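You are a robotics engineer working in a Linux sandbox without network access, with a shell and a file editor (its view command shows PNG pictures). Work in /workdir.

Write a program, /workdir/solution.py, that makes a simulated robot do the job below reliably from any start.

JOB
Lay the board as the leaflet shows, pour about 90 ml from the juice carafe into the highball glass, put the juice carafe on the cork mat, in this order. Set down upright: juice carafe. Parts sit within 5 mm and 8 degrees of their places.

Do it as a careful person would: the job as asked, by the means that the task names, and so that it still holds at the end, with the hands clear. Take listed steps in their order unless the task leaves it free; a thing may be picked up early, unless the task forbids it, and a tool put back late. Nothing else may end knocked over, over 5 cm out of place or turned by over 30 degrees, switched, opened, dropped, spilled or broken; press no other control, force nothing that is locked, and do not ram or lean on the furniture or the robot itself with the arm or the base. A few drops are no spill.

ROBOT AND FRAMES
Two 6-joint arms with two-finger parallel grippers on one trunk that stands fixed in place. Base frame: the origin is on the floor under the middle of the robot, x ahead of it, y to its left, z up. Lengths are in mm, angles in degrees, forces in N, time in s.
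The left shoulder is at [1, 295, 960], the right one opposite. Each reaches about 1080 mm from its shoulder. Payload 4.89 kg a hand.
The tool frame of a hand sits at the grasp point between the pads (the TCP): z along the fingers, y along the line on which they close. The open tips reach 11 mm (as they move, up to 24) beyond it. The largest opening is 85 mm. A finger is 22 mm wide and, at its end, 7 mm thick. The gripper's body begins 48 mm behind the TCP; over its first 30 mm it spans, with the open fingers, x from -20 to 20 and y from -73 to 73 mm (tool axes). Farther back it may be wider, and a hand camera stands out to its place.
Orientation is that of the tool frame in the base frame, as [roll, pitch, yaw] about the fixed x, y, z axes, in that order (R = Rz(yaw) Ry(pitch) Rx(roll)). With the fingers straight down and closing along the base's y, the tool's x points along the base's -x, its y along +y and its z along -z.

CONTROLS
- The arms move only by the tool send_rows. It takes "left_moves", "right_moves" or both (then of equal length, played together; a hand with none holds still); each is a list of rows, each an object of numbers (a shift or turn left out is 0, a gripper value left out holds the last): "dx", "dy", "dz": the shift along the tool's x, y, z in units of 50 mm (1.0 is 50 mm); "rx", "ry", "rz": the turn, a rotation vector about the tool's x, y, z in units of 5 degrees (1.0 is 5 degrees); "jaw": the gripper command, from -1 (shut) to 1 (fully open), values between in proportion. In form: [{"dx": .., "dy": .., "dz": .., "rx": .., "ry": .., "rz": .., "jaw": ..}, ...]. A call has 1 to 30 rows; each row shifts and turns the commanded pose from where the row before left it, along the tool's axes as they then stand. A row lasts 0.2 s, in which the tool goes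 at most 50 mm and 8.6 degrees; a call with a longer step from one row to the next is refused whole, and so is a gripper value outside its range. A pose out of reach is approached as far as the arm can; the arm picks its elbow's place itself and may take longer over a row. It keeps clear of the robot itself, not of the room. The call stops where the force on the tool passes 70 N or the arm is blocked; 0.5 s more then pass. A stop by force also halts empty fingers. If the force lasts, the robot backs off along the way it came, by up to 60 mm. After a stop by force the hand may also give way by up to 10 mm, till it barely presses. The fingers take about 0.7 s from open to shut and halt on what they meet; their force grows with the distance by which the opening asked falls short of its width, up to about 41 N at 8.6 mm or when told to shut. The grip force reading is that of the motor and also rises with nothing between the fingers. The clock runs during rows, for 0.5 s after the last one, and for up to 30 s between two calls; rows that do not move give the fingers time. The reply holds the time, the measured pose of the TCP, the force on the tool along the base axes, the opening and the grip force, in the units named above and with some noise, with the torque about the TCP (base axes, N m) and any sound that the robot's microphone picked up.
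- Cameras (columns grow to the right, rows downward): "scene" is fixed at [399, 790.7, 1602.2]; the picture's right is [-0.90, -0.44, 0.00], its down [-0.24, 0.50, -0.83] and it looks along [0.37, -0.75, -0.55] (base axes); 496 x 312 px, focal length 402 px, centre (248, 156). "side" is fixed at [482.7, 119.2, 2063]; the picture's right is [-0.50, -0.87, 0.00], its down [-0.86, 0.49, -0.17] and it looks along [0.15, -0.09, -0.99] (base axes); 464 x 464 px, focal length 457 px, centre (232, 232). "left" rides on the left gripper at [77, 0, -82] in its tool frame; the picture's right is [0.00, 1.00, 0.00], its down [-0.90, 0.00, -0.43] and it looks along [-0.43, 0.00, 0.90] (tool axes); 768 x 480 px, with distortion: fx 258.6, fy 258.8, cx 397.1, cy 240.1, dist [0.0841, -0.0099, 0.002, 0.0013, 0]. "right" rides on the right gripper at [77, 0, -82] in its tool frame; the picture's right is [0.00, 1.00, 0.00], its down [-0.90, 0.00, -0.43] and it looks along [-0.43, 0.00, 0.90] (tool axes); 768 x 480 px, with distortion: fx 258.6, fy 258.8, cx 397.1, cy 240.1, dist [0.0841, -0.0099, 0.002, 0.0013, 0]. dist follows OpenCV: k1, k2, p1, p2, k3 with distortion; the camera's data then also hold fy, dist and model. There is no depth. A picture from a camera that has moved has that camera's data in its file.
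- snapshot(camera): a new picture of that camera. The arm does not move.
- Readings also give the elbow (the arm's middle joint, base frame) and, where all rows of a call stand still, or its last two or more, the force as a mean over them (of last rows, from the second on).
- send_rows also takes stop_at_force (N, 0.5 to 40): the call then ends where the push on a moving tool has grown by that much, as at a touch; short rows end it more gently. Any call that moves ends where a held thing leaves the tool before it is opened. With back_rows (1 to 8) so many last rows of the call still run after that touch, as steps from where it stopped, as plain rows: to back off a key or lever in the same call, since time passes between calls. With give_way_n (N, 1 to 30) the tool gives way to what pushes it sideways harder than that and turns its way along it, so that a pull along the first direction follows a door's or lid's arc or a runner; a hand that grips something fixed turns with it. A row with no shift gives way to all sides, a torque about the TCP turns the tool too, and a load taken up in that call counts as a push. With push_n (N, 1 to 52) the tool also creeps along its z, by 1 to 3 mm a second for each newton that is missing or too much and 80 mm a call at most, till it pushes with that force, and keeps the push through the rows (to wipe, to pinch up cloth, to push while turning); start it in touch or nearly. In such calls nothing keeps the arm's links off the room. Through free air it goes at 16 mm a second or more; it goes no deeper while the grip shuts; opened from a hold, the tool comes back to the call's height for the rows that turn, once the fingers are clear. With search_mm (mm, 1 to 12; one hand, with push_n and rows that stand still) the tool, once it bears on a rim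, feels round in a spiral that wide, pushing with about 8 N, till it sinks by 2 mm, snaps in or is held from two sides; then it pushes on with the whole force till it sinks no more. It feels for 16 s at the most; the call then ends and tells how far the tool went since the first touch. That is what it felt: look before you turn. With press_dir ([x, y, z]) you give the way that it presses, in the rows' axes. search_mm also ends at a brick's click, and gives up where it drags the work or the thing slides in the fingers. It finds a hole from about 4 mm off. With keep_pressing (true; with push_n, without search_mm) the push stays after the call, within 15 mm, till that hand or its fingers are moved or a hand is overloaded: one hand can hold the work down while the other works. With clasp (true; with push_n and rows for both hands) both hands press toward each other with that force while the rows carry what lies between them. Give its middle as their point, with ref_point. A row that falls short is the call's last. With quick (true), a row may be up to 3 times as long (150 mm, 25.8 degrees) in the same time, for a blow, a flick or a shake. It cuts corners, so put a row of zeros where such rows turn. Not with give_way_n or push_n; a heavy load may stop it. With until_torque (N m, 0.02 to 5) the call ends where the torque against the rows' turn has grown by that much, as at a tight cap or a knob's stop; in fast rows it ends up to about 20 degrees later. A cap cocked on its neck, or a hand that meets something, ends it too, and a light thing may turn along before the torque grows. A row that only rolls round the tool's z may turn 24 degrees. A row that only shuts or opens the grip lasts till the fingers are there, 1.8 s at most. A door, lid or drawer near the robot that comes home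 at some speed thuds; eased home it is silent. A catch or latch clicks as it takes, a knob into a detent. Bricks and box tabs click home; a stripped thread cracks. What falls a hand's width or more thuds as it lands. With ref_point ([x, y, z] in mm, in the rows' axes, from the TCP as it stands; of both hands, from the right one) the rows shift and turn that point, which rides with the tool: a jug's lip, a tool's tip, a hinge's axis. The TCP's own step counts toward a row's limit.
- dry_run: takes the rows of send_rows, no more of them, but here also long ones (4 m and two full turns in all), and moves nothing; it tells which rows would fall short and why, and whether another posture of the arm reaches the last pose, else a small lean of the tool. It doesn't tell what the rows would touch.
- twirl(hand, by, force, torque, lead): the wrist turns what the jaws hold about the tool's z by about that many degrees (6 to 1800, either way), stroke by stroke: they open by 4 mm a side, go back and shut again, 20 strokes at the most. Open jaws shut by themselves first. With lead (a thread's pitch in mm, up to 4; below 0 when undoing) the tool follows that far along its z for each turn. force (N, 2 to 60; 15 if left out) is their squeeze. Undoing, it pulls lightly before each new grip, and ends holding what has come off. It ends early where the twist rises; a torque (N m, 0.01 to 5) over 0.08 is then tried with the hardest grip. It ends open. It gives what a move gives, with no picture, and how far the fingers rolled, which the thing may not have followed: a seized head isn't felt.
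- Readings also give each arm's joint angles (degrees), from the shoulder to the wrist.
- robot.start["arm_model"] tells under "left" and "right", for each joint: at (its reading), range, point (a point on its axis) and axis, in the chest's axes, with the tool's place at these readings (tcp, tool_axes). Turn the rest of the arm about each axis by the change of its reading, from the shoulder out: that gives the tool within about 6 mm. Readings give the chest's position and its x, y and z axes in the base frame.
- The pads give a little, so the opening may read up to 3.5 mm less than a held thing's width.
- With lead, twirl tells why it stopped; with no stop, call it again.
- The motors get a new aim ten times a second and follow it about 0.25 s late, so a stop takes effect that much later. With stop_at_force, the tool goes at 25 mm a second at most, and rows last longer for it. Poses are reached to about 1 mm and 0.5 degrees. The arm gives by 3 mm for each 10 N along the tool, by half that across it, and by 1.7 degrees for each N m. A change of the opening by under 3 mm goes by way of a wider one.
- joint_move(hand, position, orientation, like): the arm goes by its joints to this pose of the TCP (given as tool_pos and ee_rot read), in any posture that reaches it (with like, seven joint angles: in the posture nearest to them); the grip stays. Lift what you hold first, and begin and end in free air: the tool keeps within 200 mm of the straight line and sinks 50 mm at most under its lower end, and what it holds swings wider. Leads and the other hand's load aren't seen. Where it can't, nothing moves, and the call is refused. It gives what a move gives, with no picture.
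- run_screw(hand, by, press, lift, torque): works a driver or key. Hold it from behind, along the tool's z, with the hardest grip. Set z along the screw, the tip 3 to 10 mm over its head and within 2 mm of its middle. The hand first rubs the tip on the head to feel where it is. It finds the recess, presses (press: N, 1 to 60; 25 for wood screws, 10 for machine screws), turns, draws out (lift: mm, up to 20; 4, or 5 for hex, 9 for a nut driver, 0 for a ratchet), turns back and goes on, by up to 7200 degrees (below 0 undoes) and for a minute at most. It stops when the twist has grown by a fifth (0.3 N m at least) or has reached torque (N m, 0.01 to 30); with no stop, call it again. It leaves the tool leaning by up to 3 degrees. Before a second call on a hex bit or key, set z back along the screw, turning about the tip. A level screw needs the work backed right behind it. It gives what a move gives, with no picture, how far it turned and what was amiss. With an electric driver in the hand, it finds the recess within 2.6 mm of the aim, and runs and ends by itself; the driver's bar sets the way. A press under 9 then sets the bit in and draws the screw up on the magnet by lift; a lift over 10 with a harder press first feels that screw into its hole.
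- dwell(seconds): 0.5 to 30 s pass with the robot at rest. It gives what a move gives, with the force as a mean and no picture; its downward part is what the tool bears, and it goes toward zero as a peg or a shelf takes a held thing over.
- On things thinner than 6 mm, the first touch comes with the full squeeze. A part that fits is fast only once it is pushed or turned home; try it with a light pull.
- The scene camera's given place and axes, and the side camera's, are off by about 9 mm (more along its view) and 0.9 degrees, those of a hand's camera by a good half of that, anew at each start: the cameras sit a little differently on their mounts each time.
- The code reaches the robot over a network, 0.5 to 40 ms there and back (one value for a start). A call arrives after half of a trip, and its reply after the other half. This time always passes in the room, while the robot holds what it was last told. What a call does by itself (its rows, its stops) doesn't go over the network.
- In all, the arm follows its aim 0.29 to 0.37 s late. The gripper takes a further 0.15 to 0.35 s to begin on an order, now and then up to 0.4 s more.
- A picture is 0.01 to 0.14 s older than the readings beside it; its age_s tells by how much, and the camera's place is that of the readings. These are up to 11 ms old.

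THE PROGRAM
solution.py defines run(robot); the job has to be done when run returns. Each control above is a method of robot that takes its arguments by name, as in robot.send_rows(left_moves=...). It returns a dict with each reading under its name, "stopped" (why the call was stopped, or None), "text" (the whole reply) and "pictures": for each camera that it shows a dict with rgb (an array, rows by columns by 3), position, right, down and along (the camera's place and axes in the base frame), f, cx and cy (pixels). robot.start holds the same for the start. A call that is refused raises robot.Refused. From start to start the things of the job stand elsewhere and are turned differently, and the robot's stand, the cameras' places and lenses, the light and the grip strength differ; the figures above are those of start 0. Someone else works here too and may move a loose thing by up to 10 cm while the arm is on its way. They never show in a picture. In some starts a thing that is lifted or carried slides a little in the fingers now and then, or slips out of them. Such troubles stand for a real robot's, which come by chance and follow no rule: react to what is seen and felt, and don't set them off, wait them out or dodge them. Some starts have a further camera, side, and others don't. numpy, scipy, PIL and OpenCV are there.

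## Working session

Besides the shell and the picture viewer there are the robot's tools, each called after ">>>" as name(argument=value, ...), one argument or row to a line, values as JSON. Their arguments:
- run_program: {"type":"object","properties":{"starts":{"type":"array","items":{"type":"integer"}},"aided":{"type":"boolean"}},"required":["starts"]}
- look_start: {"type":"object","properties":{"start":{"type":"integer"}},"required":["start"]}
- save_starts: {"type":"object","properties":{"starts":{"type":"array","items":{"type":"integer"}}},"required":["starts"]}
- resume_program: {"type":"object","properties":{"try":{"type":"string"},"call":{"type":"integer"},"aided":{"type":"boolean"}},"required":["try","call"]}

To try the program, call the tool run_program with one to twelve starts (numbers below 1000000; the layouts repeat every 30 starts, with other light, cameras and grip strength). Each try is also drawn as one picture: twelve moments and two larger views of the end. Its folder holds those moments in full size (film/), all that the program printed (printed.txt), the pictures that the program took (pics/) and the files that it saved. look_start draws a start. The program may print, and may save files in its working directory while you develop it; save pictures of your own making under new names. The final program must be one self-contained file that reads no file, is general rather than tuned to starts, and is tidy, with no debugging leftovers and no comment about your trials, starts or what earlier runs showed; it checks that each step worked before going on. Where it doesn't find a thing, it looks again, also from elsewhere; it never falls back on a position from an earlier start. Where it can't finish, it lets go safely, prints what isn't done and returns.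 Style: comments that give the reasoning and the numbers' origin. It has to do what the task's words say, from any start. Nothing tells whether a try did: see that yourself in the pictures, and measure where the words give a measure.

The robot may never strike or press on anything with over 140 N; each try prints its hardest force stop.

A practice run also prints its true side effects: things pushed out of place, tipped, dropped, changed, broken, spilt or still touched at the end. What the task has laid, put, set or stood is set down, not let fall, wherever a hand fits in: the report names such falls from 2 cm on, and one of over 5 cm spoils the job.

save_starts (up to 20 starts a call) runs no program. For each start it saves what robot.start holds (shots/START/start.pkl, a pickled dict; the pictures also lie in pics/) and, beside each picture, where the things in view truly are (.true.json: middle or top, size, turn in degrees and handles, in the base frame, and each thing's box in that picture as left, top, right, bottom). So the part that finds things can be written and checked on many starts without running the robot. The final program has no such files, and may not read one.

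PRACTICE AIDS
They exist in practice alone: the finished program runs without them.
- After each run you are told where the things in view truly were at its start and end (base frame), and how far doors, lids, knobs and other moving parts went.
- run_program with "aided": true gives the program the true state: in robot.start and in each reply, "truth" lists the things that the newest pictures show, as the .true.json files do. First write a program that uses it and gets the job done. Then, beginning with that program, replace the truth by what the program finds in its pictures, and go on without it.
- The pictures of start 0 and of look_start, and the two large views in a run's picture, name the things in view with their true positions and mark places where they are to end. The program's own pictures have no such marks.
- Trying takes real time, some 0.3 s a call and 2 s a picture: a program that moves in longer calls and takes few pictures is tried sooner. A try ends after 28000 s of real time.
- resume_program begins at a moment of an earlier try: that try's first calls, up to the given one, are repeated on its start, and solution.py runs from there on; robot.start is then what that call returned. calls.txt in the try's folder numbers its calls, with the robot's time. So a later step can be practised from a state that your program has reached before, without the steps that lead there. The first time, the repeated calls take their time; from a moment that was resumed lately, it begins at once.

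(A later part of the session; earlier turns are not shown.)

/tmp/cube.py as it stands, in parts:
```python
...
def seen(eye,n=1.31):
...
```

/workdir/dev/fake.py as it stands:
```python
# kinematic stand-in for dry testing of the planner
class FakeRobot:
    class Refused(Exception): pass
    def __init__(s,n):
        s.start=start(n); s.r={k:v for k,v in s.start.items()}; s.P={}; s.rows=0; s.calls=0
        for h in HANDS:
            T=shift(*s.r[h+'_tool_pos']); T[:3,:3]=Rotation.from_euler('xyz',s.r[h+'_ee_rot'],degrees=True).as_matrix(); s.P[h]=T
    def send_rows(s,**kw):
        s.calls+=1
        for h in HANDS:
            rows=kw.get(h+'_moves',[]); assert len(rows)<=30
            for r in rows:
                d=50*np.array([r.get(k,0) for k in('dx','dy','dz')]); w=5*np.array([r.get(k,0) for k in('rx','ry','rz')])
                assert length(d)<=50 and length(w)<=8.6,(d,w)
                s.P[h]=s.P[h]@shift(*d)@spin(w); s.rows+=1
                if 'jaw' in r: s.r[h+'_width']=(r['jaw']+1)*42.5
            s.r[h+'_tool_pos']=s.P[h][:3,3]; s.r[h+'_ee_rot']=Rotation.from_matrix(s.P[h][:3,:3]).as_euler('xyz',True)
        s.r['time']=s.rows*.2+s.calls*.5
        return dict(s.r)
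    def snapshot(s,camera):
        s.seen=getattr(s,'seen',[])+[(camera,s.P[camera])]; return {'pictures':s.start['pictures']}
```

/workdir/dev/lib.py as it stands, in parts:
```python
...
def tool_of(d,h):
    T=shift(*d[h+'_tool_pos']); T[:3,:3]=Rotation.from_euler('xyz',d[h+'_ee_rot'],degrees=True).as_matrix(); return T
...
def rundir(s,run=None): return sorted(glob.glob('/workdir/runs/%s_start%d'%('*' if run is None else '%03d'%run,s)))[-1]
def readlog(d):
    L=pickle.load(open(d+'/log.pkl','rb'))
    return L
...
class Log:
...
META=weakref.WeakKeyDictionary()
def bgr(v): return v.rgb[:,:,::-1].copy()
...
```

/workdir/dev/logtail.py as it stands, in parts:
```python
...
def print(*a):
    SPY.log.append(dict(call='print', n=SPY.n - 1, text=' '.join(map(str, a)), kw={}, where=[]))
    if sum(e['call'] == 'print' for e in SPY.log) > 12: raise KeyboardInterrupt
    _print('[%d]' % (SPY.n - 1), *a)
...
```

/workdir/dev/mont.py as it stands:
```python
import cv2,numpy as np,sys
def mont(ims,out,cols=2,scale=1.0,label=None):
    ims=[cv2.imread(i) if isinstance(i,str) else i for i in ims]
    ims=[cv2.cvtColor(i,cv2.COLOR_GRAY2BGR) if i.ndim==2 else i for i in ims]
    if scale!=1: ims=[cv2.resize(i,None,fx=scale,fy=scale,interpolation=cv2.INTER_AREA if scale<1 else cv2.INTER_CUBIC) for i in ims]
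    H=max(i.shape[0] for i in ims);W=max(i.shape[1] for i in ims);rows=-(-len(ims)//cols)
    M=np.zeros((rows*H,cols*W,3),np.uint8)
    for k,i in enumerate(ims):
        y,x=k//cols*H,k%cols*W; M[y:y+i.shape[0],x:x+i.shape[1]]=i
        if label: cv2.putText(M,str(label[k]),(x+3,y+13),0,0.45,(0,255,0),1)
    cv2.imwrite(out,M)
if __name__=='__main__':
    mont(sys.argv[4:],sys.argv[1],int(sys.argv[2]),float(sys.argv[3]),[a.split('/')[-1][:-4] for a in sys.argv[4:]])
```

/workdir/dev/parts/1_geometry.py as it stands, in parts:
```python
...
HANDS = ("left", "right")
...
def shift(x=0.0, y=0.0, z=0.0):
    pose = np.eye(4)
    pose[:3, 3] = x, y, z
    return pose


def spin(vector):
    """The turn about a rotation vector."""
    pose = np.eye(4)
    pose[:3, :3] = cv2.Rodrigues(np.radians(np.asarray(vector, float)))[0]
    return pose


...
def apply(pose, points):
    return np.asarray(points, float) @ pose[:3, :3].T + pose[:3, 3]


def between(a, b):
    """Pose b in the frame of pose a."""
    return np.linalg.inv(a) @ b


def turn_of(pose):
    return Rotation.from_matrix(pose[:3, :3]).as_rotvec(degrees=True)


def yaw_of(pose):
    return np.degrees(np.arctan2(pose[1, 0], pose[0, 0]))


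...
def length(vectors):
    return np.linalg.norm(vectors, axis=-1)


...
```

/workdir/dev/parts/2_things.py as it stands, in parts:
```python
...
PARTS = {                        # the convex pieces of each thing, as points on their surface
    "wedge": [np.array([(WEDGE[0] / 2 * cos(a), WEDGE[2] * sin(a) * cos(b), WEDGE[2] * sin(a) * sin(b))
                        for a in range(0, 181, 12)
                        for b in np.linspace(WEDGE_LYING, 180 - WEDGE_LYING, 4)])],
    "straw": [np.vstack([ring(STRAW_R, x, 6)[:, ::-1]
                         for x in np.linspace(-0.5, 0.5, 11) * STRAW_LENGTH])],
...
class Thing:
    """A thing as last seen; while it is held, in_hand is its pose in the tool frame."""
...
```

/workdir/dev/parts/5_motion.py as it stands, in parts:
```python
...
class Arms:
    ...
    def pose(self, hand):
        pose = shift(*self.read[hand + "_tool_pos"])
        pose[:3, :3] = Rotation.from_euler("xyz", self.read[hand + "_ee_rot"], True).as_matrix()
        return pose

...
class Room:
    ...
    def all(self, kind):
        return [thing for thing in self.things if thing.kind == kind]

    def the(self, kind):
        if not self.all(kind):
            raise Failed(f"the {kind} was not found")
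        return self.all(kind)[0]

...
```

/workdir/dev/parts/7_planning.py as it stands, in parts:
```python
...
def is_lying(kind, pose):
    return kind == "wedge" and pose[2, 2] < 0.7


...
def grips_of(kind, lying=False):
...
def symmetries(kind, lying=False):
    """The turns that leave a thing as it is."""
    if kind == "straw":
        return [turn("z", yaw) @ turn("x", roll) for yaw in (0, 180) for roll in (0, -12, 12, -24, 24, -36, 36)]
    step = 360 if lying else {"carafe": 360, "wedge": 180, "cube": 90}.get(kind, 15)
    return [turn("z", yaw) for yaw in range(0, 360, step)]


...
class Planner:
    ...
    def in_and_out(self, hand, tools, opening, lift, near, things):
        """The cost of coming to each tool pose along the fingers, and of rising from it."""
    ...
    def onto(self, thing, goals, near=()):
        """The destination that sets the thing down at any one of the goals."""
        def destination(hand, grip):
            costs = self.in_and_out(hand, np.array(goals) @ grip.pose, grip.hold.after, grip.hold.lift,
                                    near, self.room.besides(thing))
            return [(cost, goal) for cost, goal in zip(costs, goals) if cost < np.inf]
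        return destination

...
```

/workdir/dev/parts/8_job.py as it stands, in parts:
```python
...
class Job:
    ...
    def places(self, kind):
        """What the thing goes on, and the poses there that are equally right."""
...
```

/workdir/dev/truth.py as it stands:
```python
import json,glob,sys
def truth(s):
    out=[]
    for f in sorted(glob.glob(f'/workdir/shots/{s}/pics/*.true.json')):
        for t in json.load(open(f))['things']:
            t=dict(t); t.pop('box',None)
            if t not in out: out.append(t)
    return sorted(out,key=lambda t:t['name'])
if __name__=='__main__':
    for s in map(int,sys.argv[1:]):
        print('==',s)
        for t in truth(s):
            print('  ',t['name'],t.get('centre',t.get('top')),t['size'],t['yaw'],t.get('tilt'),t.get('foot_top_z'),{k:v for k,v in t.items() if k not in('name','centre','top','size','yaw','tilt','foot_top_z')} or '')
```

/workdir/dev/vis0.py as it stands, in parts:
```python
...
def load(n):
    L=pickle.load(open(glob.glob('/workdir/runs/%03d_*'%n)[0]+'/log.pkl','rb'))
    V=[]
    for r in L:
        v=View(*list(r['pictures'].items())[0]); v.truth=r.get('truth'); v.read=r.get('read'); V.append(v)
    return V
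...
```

>>> run_program(
  starts=[60],
  aided=true,
)

```text
start 60: the program ran to its end; ended at 153 s after 85 calls; force stops 0; side effects: none; picture: runs/014_start60/film.png
truly, at the start (base frame, mm): serving board middle [723.0, -27.0, 956.0], turned 149.0 degrees; highball glass middle [522.0, -51.0, 1017.0], turned 94.0 degrees; large ice cube middle [687.0, 155.0, 959.0], turned -164.0 degrees; large ice cube middle [1006.0, 347.0, 959.0], turned 108.0 degrees; large ice cube middle [643.0, 320.0, 959.0], turned 91.0 degrees; large ice cube middle [761.0, 176.0, 959.0], turned 111.0 degrees; notched orange wedge middle [848.0, 139.0, 983.0], turned -93.0 degrees; almond ramekin middle [540.0, -216.0, 962.0], turned -157.0 degrees; copper straw middle [908.0, -49.0, 965.0], turned -89.0 degrees; juice carafe middle [840.0, -203.0, 1018.0], turned 65.0 degrees; cork mat top [720.0, -260.0, 950.0], turned -90.0 degrees; rocks glass middle [510.0, 110.0, 1002.0], turned -79.0 degrees
truly, at the end (base frame, mm): serving board middle [723.0, -27.0, 956.0], turned 149.0 degrees; highball glass middle [522.0, -51.0, 1017.0], turned 94.0 degrees; large ice cube middle [687.0, 155.0, 959.0], turned -164.0 degrees; large ice cube middle [1006.0, 347.0, 959.0], turned 108.0 degrees; large ice cube middle [643.0, 320.0, 959.0], turned 91.0 degrees; large ice cube middle [761.0, 176.0, 959.0], turned 111.0 degrees; notched orange wedge middle [848.0, 139.0, 983.0], turned -93.0 degrees; almond ramekin middle [540.0, -216.0, 962.0], turned -157.0 degrees; copper straw middle [908.0, -49.0, 965.0], turned -89.0 degrees; juice carafe middle [840.0, -203.0, 1018.0], turned 65.0 degrees; cork mat top [720.0, -260.0, 950.0], turned -90.0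 degrees; ice pan middle [790.0, 365.0, 958.0], turned -90.0 degrees; rocks glass middle [510.0, 110.0, 1002.0], turned -79.0 degrees; garnish cup middle [849.0, 164.0, 965.0], turned -93.0 degrees
[85] quick [-0.62  0.07 -0.41 -0.06 -0.02 -0.04] [0.58 0.54 0.84 0.07 0.15 0.13]
[85] rest [-0.63 -0.01 -0.42 -0.03 -0.   -0.08] [0.59 0.47 0.78 0.07 0.14 0.12]
[85] gentle [-0.61 -0.07 -0.51 -0.03 -0.01 -0.07] [0.44 0.46 0.75 0.08 0.14 0.12]
[85] feel3 [-0.62 -0.11 -0.84 -0.05 -0.01 -0.08] [0.66 0.39 0.73 0.08 0.15 0.12]
[85] feel1.5 [-0.47 -0.1  -0.88 -0.04 -0.   -0.08] [0.47 0.44 0.78 0.08 0.14 0.12]
[85] nudge [-0.74  0.16 -0.76 -0.03  0.01 -0.08] [0.6  0.35 0.93 0.08 0.13 0.12]
[85] [[0.2, -0.2, -0.2, 0.0, 0.2, -0.1], [0.5, 0.1, -0.5, 0.1, 0.3, -0.2], [0.4, -0.4, -0.3, -0.1, -0.1, 0.1], [-0.9, -0.4, 0.9, -0.1, -0.2, -0.1], [-0.4, -0.5, -0.6, -0.1, -0.0, -0.3], [-1.2, -0.4, -1.0, -0.1, -0.1, 0.1], [-1.1, 0.1, -1.1, 0.1, 0.2, 0.0], [-0.7, 0.6, -0.9, -0.2, -0.0, 0.0], [-0.7, 0.0, -1.7, -0.0, -0.1, -0.2], [-1.7, -0.5, -1.6, 0.0, -0.1, -0.1], [-0.5, 0.7, -1.5, -0.1, -0.0, -0.0], [-1.3, -0.3, -1.6, -0.1, -0.2, -0.2]]
real 107 cpu 1 sim 153 calls 86
```

```bash
cd /workdir; python3 - <<'E'
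exec(open('/workdir/dev/lib.py').read())
L=[e for e in readlog(rundir(60,14)) if e['call']!='print']
for dec_ in (None,2,3):
    C=tool_of(L[0],'left'); E=[]
    for e in L[1:]:
        if 'left_moves' not in e['rows']: continue
        for r in e['rows']['left_moves']:
            if dec_: r={k:round(v,dec_) for k,v in r.items()}
            C=C@shift(*50*np.array([r.get(k,0) for k in('dx','dy','dz')]))@spin(5*np.array([r.get(k,0) for k in('rx','ry','rz')]))
        P=tool_of(e,'left'); E.append(np.r_[P[:3,3]-C[:3,3],C[:3,:3]@turn_of(between(C,P))])
    E=np.array(E); print(dec_,E.std(0),np.diff(E,axis=0).std(0))
    if not dec_:
        for g in (0.2,.35,.5,.7,1):
            b=np.zeros(6); R=[]
            for x in E: R.append(x-b); b+=g*(x-b)
            print(g,np.sqrt((np.array(R)[np.arange(len(R))%7!=1]**2).mean(0)))
        print(E[14:35,:3].round(1).T)
E
```

```text
None [0.55 0.46 0.82 0.08 0.14 0.12] [0.4  0.41 0.47 0.06 0.08 0.08]
0.2 [0.4  0.39 0.46 0.06 0.11 0.1 ]
0.35 [0.39 0.38 0.45 0.06 0.09 0.09]
0.5 [0.39 0.39 0.46 0.06 0.09 0.08]
0.7 [0.4  0.4  0.48 0.05 0.09 0.08]
1 [0.43 0.44 0.51 0.06 0.09 0.08]
[[ 0.3  0.3  0.2  0.4 -0.2 -0.4 -0.4 -1.  -1.  -1.  -0.9 -0.8 -1.  -0.8 -0.6 -0.5 -0.2 -0.4 -0.5 -0.1 -0.8]
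 [-0.2 -0.2 -0.3 -0.4 -0.6 -0.2 -0.2 -0.5 -0.4 -0.3 -0.4 -0.6 -0.4 -0.8 -0.7 -0.6 -0.6 -0.5  0.6 -0.1  0. ]
 [ 0.4  0.3  0.1 -0.3 -0.6  0.7 -0.1  0.2  0.2  0.1  0.9  0.6  0.5 -0.4  0.8  0.6  0.7 -0.6 -0.2  0.2 -0.3]]
2 [1.97 1.56 1.13 0.08 0.2  0.2 ] [0.74 0.86 0.8  0.06 0.09 0.1 ]
3 [0.59 0.57 1.02 0.08 0.14 0.12] [0.43 0.41 0.48 0.06 0.08 0.08]
```

```bash
cd /workdir; cat > dev/layouts.py <<'E'
# collect the true layouts (and work areas) from logs into dev/layouts.pkl
exec(open('/workdir/dev/lib.py').read())
f='/workdir/dev/layouts.pkl'; D=pickle.load(open(f,'rb')) if os.path.exists(f) else {}
for d in sorted(glob.glob('/workdir/runs/*')):
    s=int(d.split('start')[1])%30
    if s in D or int(d.split('/')[-1][:3])<12 or not os.path.exists(d+'/log.pkl'): continue
    g=Log(d)
    if len(g.things)==16: D[s]=[(t.kind,t.pose) for t in g.things]
    else: print(d,len(g.things))
pickle.dump(D,open(f,'wb')); print(sorted(D))
E
python3 dev/layouts.py 2>&1 | tail -3
cat >> dev/lib.py <<'E'
def layout(s): return [Thing(k,p.copy()) for k,p in pickle.load(open('/workdir/dev/layouts.pkl','rb'))[s%30]]
def planview(things,size=330):
    im=np.full((size*750//1150,size,3),255,np.uint8); k=size/1150
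    for t in things:
        for part in PARTS[t.kind]:
            P=apply(t.pose,part); q=np.int32(np.c_[(600-P[:,1])*k,(1150-P[:,0])*k]*8)
            cv2.polylines(im,[cv2.convexHull(q)],True,{'wedge':(0,120,255),'cube':(255,0,0),'straw':(0,0,200),'carafe':(200,0,200),'glass':(0,160,0)}.get(t.kind,(70,70,70)),1,cv2.LINE_AA,3)
    return im
E
cat > dev/t_why.py <<'E'
exec(open('/workdir/dev/lib.py').read()); exec(open('/workdir/dev/fake.py').read())
ims=[]
for s,K in ((60,'cube'),(64,'straw'),(65,'straw'),(67,'straw'),(66,'wedge'),(71,'wedge'),(73,'wedge'),(73,'cube'),(81,'carafe')):
    job=Job(FakeRobot(s%30)); room=job.room; room.things=layout(s); P=job.planner
    for kind in ('glass','cube','wedge','ramekin','straw','carafe'):
        base,goals=job.places(kind)
        if kind==K: break
        if kind=='cube': room.things=[t for t in room.things if t.kind!='cube']
        else: room.the(kind).pose=goals[0]
    ims.append(planview(room.things,440))
    for th in room.all(K):
        ly=is_lying(K,th.pose); out=''
        for h in HANDS:
            G=grips_of(K,ly)
            a=[P.in_and_out(h,th.pose@np.array(symmetries(K,ly))@g.pose,g.hold.before,g.hold.lift,[th],room.things).min() for g in G]
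            b=[min([c for c,_ in P.onto(th,goals,[base])(h,g)],default=np.inf) for g in G]
            f=lambda a:''.join('-' if x==np.inf else str(int(min(x*3,9))) for x in a)
            out+=f' {h} pick {f(a)} put {f(b)}'
        print(s,K,th.pose[:2,3].round(),round(yaw_of(th.pose)),out)
mont(ims,'/workdir/v/a.png',3,1,[60,64,65,67,66,71,73,73,81])
E
python3 dev/t_why.py
```

```text
[0, 1, 2, 3, 4, 5, 6, 7, 11, 13, 16, 21]
60 cube [687. 155.] -164  left pick 0000100 put --00000 right pick 0000-0- put -000000
60 cube [1006.  347.] 108  left pick ------0 put --00000 right pick ------- put -000000
60 cube [643. 320.] 91  left pick 0000000 put --00000 right pick ---040- put -000000
60 cube [761. 176.] 111  left pick 0000300 put --00000 right pick --0095- put -000000
64 straw [890.  30.] -90  left pick --------------- put -000-001-010111 right pick --------------- put -100-011-010221
65 straw [917.  60.] -86  left pick --------------- put -000-001-010111 right pick --------------- put -000-001-010111
67 straw [ 882. -117.] -98  left pick --------------- put --------------- right pick -----------2-2- put -000-001-010111
66 wedge [880. 178.] -87  left pick ------ put -0---0 right pick ------ put 30----
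71 wedge [881. 208.] -47  left pick ------- put -000000 right pick ------- put ---0000
73 wedge [815. 224.] 49  left pick ------- put -000000 right pick ------- put ---0000
73 cube [673. 273.] 29  left pick 0000000 put -000000 right pick -----1- put ---0000
73 cube [914. 476.] -25  left pick ------- put -000000 right pick ------- put ---0000
73 cube [611. 215.] 62  left pick 1100000 put -000000 right pick 1------ put ---0000
73 cube [654. 488.] 0  left pick 0000000 put -000000 right pick ------- put ---0000
81 carafe [ 697. -254.] -69  left pick --0-0-0-0---0-0-0-0---0-0-1-1-----0---0---0-0-1---------------0-0-0-0- put ---10---10---00---00---10---10---10---10---00---00---10---10---00---00 right pick 0000000000000000000000000000000000000000000-00000-0000-000-00-0-000-0- put 0000000000000000000000000000000000000000000000000000000000000000000000
```

View /workdir/v/a.png

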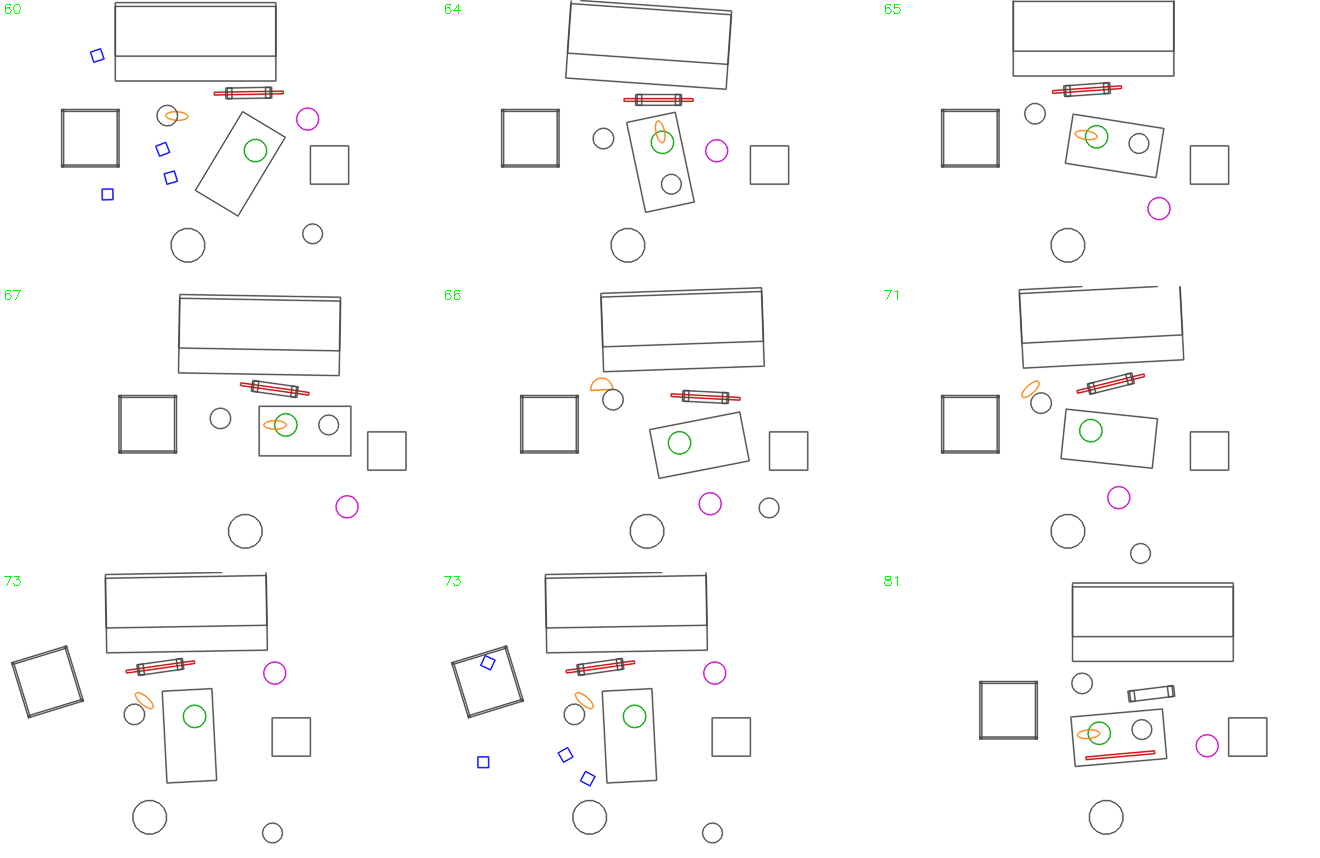

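```bash
cd /workdir; cat > dev/t_close.py <<'E'
import os; os.environ['OPENBLAS_NUM_THREADS']='1'
exec(open('/workdir/dev/lib.py').read())
ims=[];lab=[]
for s in (60,61,62,63):
    g=Log(rundir(s,13)); seen=set()
    for v in g.views:
        m=META[v]; w=m['read'][m['name']+'_width']; tool=tool_of(m['read'],m['name'])
        T=[t for t in m['truth'] if 'wedge' in t['name']]
        if T and length(T[0]['centre']-tool[:3,3])<120:
            key=(round(w*2),m['where'][-2] if w>25 else '')
            if key in seen: continue
            seen.add(key); t=T[0]
            ims.append(np.uint8(np.clip(bgr(v)/np.exp(v.camera.white[::-1])*210,0,255))[140:350,292:502]); lab.append(f"{s} n{m['n']} {m['where'][-2]} w{w} tilt{t['tilt']}")
print(len(ims)); mont(ims[:20],'/workdir/v/a.png',5,1.35,lab)
print([(s,t['tilt'],t['foot_top_z']) for s in range(30) for t in truth(s) if 'wedge' in t['name']])
E
python3 dev/t_close.py
```

```text
15
[(0, 0, [968.0, 999.0]), (1, 0, [968.0, 999.0]), (2, 69, [935.0, 967.0]), (3, 0, [968.0, 999.0]), (4, 69, [935.0, 967.0]), (5, 0, [968.0, 999.0]), (6, 69, [935.0, 967.0]), (7, 0, [968.0, 999.0]), (8, 0, [968.0, 999.0]), (9, 0, [968.0, 999.0]), (10, 0, [968.0, 999.0]), (11, 0, [945.0, 976.0]), (12, 0, [968.0, 999.0]), (13, 0, [945.0, 976.0]), (14, 0, [968.0, 999.0]), (15, 0, [968.0, 999.0]), (16, 0, [968.0, 999.0]), (17, 0, [968.0, 999.0]), (18, 0, [968.0, 999.0]), (19, 69, [935.0, 967.0]), (20, 0, [968.0, 999.0]), (21, 0, [968.0, 999.0]), (22, 0, [968.0, 999.0]), (23, 69, [935.0, 967.0]), (24, 69, [935.0, 967.0]), (25, 0, [968.0, 999.0]), (26, 0, [945.0, 976.0]), (27, 69, [935.0, 967.0]), (28, 0, [968.0, 999.0]), (29, 0, [968.0, 999.0])]
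```

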